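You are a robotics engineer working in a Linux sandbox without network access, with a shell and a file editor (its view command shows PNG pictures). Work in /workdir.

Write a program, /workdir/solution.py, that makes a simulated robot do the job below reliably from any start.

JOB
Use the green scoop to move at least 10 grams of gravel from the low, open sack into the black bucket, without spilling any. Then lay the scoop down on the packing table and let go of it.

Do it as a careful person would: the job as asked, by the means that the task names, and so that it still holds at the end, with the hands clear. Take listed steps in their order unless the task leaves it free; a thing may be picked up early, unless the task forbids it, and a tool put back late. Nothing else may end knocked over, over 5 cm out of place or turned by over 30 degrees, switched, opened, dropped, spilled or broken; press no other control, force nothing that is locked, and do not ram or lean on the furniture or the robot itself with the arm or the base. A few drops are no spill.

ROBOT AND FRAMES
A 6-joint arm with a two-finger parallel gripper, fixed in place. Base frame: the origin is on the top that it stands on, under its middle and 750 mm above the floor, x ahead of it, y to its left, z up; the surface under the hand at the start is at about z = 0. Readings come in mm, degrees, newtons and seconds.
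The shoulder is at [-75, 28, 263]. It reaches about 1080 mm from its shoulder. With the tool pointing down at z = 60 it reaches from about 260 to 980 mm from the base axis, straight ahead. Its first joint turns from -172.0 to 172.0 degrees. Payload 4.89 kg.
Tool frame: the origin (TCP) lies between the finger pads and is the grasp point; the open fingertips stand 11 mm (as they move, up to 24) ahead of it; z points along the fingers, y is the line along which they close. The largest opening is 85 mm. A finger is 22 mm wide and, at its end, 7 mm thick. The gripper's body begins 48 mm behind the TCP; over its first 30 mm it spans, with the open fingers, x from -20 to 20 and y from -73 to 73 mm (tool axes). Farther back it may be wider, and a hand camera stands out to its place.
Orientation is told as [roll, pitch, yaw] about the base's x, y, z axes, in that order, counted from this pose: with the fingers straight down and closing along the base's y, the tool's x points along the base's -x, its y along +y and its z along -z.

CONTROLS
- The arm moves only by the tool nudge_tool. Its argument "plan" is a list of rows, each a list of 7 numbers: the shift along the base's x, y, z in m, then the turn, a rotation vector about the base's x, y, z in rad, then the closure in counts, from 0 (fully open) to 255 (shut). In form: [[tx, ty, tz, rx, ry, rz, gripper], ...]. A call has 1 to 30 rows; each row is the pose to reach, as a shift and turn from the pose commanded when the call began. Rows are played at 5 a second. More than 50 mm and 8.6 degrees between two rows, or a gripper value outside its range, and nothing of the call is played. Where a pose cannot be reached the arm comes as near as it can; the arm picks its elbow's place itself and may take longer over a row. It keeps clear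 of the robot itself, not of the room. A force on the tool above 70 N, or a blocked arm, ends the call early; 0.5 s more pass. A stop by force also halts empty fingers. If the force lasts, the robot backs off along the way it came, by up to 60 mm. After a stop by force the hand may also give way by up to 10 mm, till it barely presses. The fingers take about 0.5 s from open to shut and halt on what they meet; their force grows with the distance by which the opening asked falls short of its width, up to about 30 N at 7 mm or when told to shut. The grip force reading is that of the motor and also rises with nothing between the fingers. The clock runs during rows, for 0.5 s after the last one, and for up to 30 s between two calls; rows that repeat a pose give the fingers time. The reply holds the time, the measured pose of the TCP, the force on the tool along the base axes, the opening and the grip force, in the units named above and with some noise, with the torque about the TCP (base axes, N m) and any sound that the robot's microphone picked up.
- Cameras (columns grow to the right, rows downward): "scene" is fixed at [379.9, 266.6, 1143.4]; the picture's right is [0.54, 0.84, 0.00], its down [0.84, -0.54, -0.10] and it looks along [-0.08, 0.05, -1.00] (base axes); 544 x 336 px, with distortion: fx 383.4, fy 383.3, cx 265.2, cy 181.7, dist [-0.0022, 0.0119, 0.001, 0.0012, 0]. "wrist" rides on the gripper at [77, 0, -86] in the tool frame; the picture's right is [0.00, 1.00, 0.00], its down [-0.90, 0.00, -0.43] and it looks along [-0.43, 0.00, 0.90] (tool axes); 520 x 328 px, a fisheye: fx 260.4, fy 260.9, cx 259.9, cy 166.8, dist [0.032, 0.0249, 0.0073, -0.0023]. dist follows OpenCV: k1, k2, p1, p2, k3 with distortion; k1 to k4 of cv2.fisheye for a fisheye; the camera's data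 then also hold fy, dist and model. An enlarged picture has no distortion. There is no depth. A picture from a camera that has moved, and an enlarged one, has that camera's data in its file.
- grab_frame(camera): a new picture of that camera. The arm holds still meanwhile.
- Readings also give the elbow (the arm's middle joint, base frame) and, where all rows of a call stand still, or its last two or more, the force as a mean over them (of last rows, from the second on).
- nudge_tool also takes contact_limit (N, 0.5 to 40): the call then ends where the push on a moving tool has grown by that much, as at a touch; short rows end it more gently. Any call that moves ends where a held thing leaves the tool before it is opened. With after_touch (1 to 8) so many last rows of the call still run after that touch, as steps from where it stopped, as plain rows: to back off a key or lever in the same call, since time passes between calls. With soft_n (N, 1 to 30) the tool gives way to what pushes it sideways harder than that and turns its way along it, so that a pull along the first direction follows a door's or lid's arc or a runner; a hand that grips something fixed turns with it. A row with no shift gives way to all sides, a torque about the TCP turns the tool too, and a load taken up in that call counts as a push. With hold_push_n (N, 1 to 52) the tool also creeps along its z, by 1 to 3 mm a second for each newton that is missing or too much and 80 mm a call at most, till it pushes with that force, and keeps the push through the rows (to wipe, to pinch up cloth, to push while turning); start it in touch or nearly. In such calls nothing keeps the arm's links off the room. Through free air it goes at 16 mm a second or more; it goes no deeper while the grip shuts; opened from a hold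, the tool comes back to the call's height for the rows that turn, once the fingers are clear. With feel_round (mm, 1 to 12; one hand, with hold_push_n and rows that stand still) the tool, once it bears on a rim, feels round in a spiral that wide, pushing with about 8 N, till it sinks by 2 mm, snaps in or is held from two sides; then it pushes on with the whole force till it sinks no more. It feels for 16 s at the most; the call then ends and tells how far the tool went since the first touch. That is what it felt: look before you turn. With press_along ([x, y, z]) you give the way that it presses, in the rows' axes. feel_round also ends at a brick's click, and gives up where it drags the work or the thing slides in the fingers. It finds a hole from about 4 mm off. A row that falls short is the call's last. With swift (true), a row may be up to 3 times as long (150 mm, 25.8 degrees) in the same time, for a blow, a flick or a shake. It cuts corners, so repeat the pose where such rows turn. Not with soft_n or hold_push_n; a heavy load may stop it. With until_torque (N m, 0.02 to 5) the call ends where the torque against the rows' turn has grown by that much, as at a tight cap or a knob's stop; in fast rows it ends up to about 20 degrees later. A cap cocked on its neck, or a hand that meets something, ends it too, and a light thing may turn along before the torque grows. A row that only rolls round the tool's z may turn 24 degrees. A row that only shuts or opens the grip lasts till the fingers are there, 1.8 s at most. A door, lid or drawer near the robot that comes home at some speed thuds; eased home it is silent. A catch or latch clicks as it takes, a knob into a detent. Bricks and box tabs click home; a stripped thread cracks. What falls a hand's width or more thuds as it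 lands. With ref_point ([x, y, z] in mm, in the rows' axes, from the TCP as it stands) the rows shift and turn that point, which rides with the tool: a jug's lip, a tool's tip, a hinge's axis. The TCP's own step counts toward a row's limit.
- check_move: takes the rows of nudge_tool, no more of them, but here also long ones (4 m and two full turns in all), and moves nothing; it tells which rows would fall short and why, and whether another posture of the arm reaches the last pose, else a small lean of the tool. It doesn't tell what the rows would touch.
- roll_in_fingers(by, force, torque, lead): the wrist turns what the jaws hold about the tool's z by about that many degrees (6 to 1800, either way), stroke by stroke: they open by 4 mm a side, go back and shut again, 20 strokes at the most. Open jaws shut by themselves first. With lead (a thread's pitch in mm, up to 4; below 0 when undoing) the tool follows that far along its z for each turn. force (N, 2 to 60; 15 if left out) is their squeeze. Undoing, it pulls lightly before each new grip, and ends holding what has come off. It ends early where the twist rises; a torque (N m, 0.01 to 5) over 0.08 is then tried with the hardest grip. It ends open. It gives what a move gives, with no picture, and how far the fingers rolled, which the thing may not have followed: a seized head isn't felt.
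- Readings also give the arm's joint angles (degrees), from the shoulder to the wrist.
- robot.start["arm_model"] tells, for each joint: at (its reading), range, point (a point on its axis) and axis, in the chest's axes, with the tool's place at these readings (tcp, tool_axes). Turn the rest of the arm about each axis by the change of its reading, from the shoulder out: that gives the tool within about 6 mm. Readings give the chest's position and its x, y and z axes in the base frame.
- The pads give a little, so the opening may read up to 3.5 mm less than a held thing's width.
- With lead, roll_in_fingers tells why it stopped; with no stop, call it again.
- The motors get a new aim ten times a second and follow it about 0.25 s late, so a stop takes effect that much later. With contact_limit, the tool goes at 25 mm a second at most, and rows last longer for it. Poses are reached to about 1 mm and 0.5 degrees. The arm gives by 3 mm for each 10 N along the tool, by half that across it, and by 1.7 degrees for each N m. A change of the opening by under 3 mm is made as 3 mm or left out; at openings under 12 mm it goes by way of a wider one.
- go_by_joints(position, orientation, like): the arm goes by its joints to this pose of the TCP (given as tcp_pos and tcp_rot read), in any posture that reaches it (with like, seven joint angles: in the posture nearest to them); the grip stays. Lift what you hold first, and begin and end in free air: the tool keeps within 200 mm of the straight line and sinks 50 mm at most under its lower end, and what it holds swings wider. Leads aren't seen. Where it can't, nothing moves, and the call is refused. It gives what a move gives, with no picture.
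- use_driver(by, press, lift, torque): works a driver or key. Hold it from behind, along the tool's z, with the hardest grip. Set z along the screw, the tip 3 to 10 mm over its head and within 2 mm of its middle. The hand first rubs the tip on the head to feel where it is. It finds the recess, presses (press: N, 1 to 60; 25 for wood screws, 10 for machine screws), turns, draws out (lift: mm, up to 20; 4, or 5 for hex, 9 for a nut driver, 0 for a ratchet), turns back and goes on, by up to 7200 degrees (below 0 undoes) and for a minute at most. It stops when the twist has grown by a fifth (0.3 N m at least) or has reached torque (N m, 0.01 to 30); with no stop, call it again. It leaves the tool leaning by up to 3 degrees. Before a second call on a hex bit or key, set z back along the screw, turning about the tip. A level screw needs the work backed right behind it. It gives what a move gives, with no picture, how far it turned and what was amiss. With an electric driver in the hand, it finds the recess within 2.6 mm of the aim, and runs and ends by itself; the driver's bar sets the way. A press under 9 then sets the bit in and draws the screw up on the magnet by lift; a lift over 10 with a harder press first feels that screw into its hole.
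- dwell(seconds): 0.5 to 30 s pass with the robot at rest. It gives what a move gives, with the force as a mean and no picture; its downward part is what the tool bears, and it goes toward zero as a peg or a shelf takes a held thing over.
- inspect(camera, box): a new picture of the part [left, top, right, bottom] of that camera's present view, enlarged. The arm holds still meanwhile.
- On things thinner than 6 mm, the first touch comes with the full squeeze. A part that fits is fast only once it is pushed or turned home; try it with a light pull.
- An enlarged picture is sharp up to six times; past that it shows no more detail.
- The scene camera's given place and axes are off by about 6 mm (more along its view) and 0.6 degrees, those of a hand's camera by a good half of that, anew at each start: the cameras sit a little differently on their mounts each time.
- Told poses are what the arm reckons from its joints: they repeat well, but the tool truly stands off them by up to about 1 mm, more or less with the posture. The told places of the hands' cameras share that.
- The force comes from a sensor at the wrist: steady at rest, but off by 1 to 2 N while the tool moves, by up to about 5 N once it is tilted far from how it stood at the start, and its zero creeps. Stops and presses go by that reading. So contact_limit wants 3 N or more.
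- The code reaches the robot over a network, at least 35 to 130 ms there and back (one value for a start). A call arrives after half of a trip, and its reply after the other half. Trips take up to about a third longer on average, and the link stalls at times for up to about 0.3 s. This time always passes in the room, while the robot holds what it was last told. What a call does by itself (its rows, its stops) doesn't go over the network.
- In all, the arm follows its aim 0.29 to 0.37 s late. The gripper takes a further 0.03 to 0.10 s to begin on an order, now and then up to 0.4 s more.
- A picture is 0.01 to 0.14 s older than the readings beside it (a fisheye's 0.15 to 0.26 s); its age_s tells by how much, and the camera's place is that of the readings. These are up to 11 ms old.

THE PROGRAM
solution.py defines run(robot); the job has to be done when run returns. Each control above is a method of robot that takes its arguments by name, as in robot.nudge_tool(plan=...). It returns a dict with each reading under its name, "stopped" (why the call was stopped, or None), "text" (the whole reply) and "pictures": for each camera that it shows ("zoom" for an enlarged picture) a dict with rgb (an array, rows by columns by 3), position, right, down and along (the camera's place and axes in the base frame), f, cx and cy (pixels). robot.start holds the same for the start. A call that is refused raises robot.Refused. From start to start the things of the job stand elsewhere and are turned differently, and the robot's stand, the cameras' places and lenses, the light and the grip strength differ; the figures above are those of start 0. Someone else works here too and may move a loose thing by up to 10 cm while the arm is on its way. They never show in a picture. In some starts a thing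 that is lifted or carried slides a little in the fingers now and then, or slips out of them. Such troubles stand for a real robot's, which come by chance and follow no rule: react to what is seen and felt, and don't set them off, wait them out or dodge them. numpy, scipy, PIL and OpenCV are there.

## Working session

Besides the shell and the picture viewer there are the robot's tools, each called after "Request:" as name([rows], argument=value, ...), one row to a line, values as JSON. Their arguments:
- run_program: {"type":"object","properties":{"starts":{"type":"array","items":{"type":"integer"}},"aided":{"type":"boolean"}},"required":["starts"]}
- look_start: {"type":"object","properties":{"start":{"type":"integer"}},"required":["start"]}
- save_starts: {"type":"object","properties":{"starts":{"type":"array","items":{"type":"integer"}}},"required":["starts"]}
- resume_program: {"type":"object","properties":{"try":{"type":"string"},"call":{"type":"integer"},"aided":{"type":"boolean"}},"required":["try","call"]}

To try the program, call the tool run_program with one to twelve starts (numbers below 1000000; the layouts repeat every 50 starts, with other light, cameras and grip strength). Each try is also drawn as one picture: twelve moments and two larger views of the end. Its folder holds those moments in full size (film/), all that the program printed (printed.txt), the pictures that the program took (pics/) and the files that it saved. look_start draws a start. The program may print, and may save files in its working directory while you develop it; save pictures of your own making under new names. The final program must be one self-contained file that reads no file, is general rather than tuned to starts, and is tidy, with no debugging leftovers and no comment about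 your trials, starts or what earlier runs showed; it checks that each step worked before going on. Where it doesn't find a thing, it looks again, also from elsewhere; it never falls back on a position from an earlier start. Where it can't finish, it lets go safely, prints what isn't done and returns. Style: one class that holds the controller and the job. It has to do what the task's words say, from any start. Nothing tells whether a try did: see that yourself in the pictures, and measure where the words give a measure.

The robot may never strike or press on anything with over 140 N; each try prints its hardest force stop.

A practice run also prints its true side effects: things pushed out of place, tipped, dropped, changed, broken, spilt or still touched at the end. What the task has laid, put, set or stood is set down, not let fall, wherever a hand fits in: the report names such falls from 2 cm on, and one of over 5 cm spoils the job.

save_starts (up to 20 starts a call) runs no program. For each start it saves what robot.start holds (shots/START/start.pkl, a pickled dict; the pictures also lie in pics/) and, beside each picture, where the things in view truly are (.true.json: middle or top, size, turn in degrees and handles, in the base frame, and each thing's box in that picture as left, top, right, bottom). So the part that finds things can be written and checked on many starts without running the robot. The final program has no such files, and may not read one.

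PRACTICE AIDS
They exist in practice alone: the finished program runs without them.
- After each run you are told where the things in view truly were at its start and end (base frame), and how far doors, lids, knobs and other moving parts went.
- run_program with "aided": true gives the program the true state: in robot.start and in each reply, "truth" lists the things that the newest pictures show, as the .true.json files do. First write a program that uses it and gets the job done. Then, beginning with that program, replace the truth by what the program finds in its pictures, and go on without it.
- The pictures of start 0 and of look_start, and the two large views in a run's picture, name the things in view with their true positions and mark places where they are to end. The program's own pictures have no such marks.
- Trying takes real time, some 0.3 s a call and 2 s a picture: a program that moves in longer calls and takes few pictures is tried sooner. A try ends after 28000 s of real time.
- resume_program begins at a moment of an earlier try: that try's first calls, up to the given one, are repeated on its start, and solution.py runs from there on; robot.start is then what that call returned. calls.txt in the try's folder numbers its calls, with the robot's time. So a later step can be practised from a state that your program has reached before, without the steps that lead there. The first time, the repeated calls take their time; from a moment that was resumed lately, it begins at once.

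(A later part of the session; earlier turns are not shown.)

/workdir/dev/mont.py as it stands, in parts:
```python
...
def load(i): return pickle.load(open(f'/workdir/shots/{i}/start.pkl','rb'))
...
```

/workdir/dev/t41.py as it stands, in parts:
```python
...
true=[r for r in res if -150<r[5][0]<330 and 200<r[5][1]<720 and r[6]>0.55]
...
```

View /workdir/dev/verify.png

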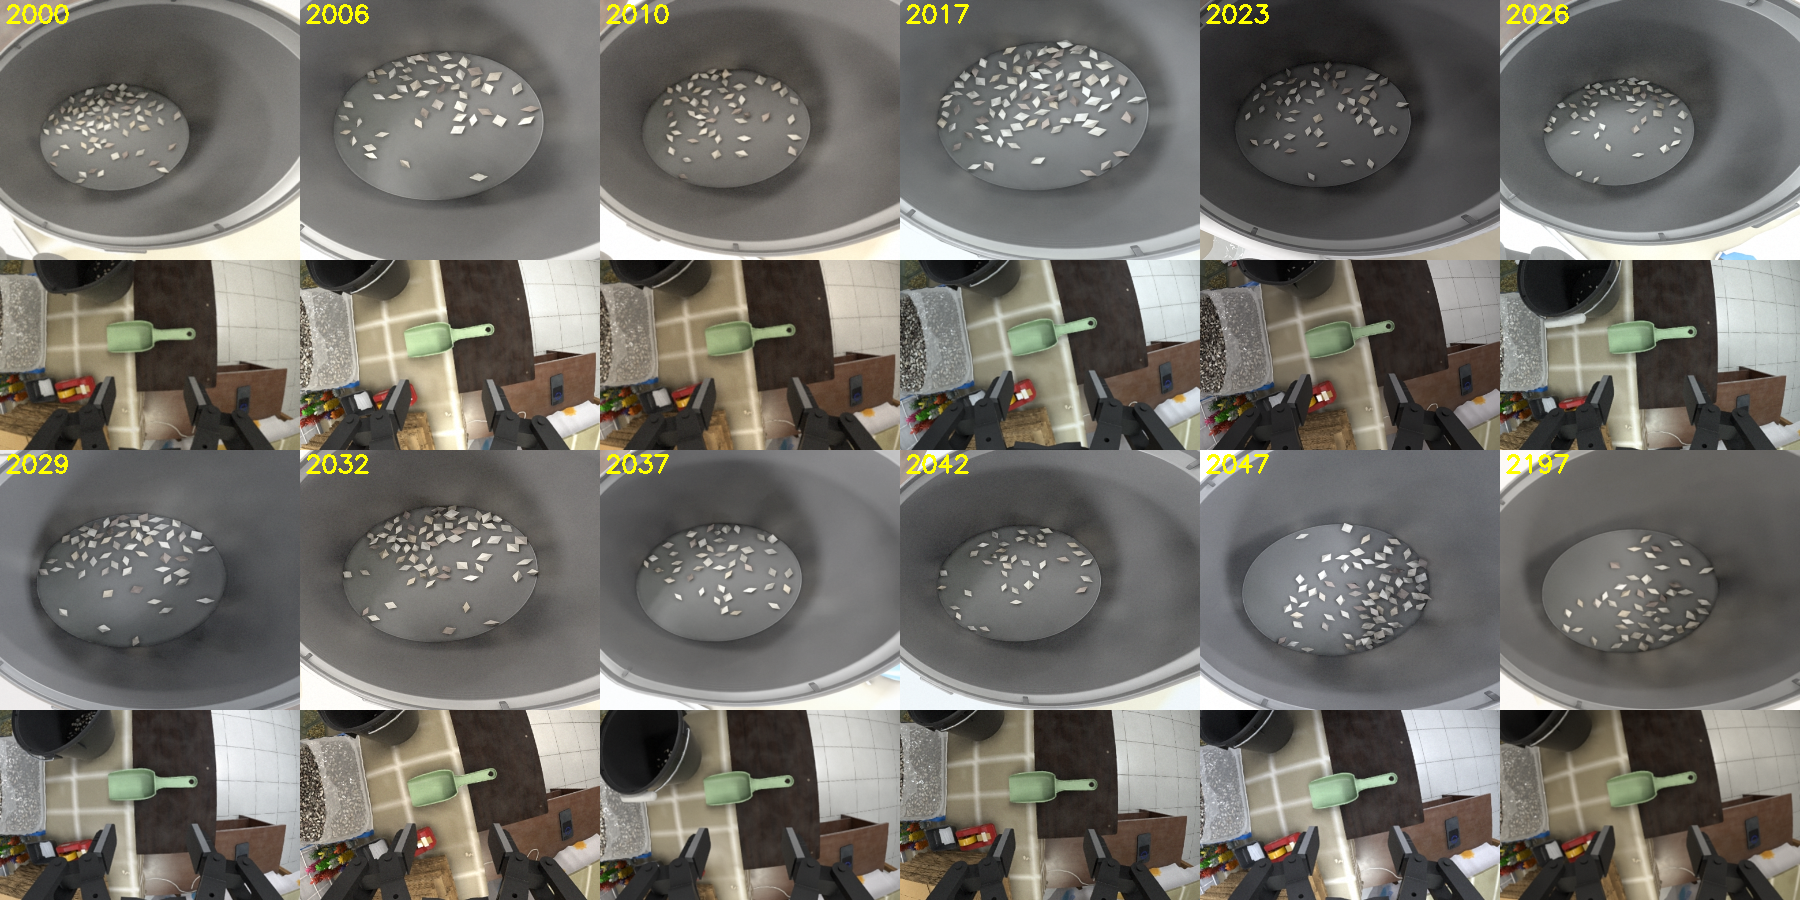

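View /workdir/runs/044_start2017/film.png

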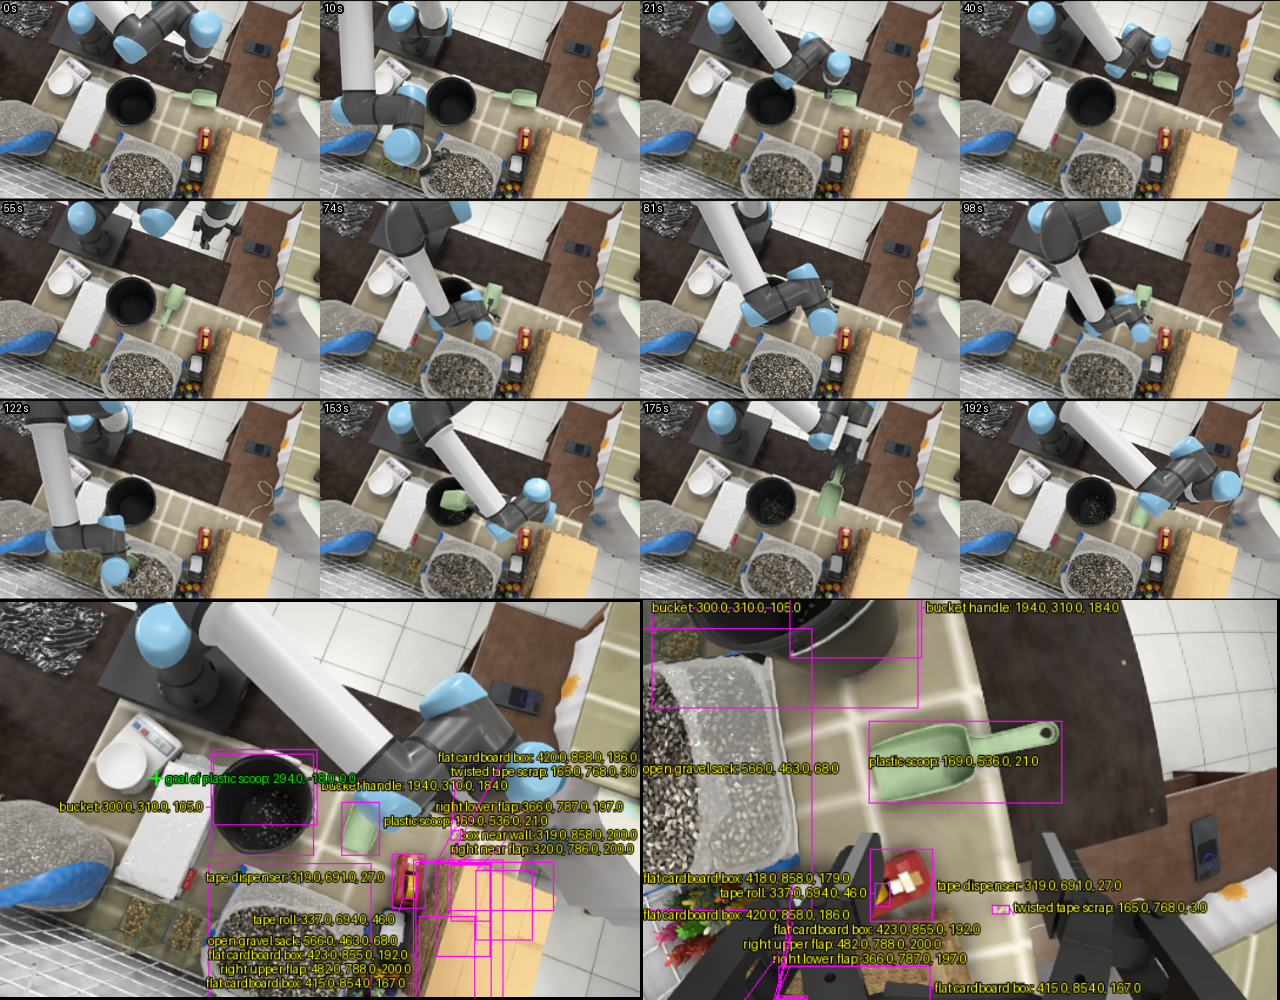

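```bash
cd /workdir && ls runs/044_start2017 && ls dev && python3 - <<'E'
import json,glob
f=sorted(glob.glob('shots/0/**/*.true.json',recursive=True))
print(f)
for x in f[:1]:
    d=json.load(open(x))
    print(json.dumps(d)[:5000])
E
grep -n -i "table" solution.py
```

```text
calls.txt
film
film.png
pics
printed.txt
solution.py
a.png
b.png
base.py
c.png
cam.py
col.py
core.py
core_v1.py
core_v2.py
core_v3.py
core_v4.py
core_v5.py
core_v6.py
core_v7.py
core_v8.py
core_v9.py
dbg.py
emb.py
find1.py
find2.py
find3.py
full.py
head.py
hov.pkl
inhand.py
lay.py
layouts.pkl
m_scene_0.png
m_scene_12.png
m_scene_24.png
m_scene_36.png
m_wrist_0.png
m_wrist_12.png
m_wrist_24.png
m_wrist_36.png
mont.py
off.py
probeD.pkl
shape.npy
shape.py
show.py
t1.py
t10.py
t11.py
t12.py
t13.py
t14.py
t15.py
t16.py
t17.py
t18.py
t2.py
t3.py
t30.py
t31.py
t32.py
t33.py
t34.py
t35.py
t36.py
t37.py
t38.py
t39.py
t4.py
t40.py
t41.pkl
t41.py
t42.py
t43.py
t44.py
t45.py
t46.py
t47.py
t48.py
t49.py
t5.py
t50.py
t51.py
t52.py
t53.py
t54.py
t55.py
t56.py
t6.py
t7.py
t8.py
t9.py
verify.png
verify.py
x1.py
x10.py
x11.py
x12.py
x13.py
x14.py
x15.py
x2.py
x3.py
x4.py
x5.py
x6.py
x7.py
x8.py
x9.py
['shots/0/pics/000_scene.true.json', 'shots/0/pics/000_wrist.true.json']
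{"time_s": 0.0, "things": [{"name": "plastic scoop", "centre": [116.0, 569.0, 21.0], "size": [253.0, 82.0, 43.0], "yaw": -4.0, "tilt": 0, "foot_top_z": [-1.0, 44.0], "handles": [[55.0, 574.0, 37.0]], "box": [279, 50, 331, 131]}, {"name": "open gravel sack", "centre": [566.0, 464.0, 68.0], "size": [361.0, 275.0, 135.0], "yaw": -90.0, "tilt": 0, "foot_top_z": [0.0, 135.0], "box": [277, 168, 428, 297]}, {"name": "bucket", "centre": [206.0, 353.0, 105.0], "size": [220.0, 217.0, 210.0], "yaw": -28.0, "tilt": 0, "foot_top_z": [0.0, 210.0], "box": [212, 94, 302, 183]}, {"name": "packing table top", "top": [294.0, -17.0, 0.0], "size": [1425.0, 828.0], "yaw": -90.0}, {"name": "bucket handle", "centre": [156.0, 260.0, 184.0], "handles": [[151.0, 251.0, 184.0]], "moves": "turns", "axis": [0.88, -0.48, 0.0], "pivot": [206.0, 353.0, 190.0], "now": 93.0, "shut_open": [93.0, -93.0], "box": [207, 94, 260, 185]}, {"name": "right near flap", "centre": [320.0, 786.0, 200.0], "handles": [[320.0, 765.0, 200.0]], "moves": "turns", "axis": [1.0, 0.01, 0.0], "pivot": [320.0, 813.0, 202.0], "now": 0.1, "shut_open": [90.0, 0.0], "box": [402, 63, 443, 107]}]}
14:# The scoop's frame: origin on the table under its middle, x towards the lip, z up.
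567:        """How far the underside of the held scoop's middle is above the table."""
687:        """Lift the hand, and what it holds, above everything on the table."""
807:        raise RuntimeError("the scoop was not found lying on the table")
1116:        """Poses that keep the lip on the table and draw it back while the scoop turns flat in the fingers."""
1125:        """Places on the open table before the sack, the lip towards it, nearest to where the scoop lay first."""
1145:        """Set the lip on the table, let the scoop turn flat, let go, and see that it lies there."""
1165:            raise RuntimeError("the scoop did not come to rest on the table")
1238:            print("Not done: the scoop was not seen lying on the table.")
```

View /workdir/start0/pics/000_scene.png

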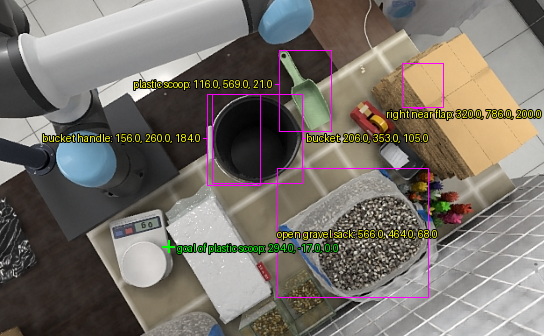

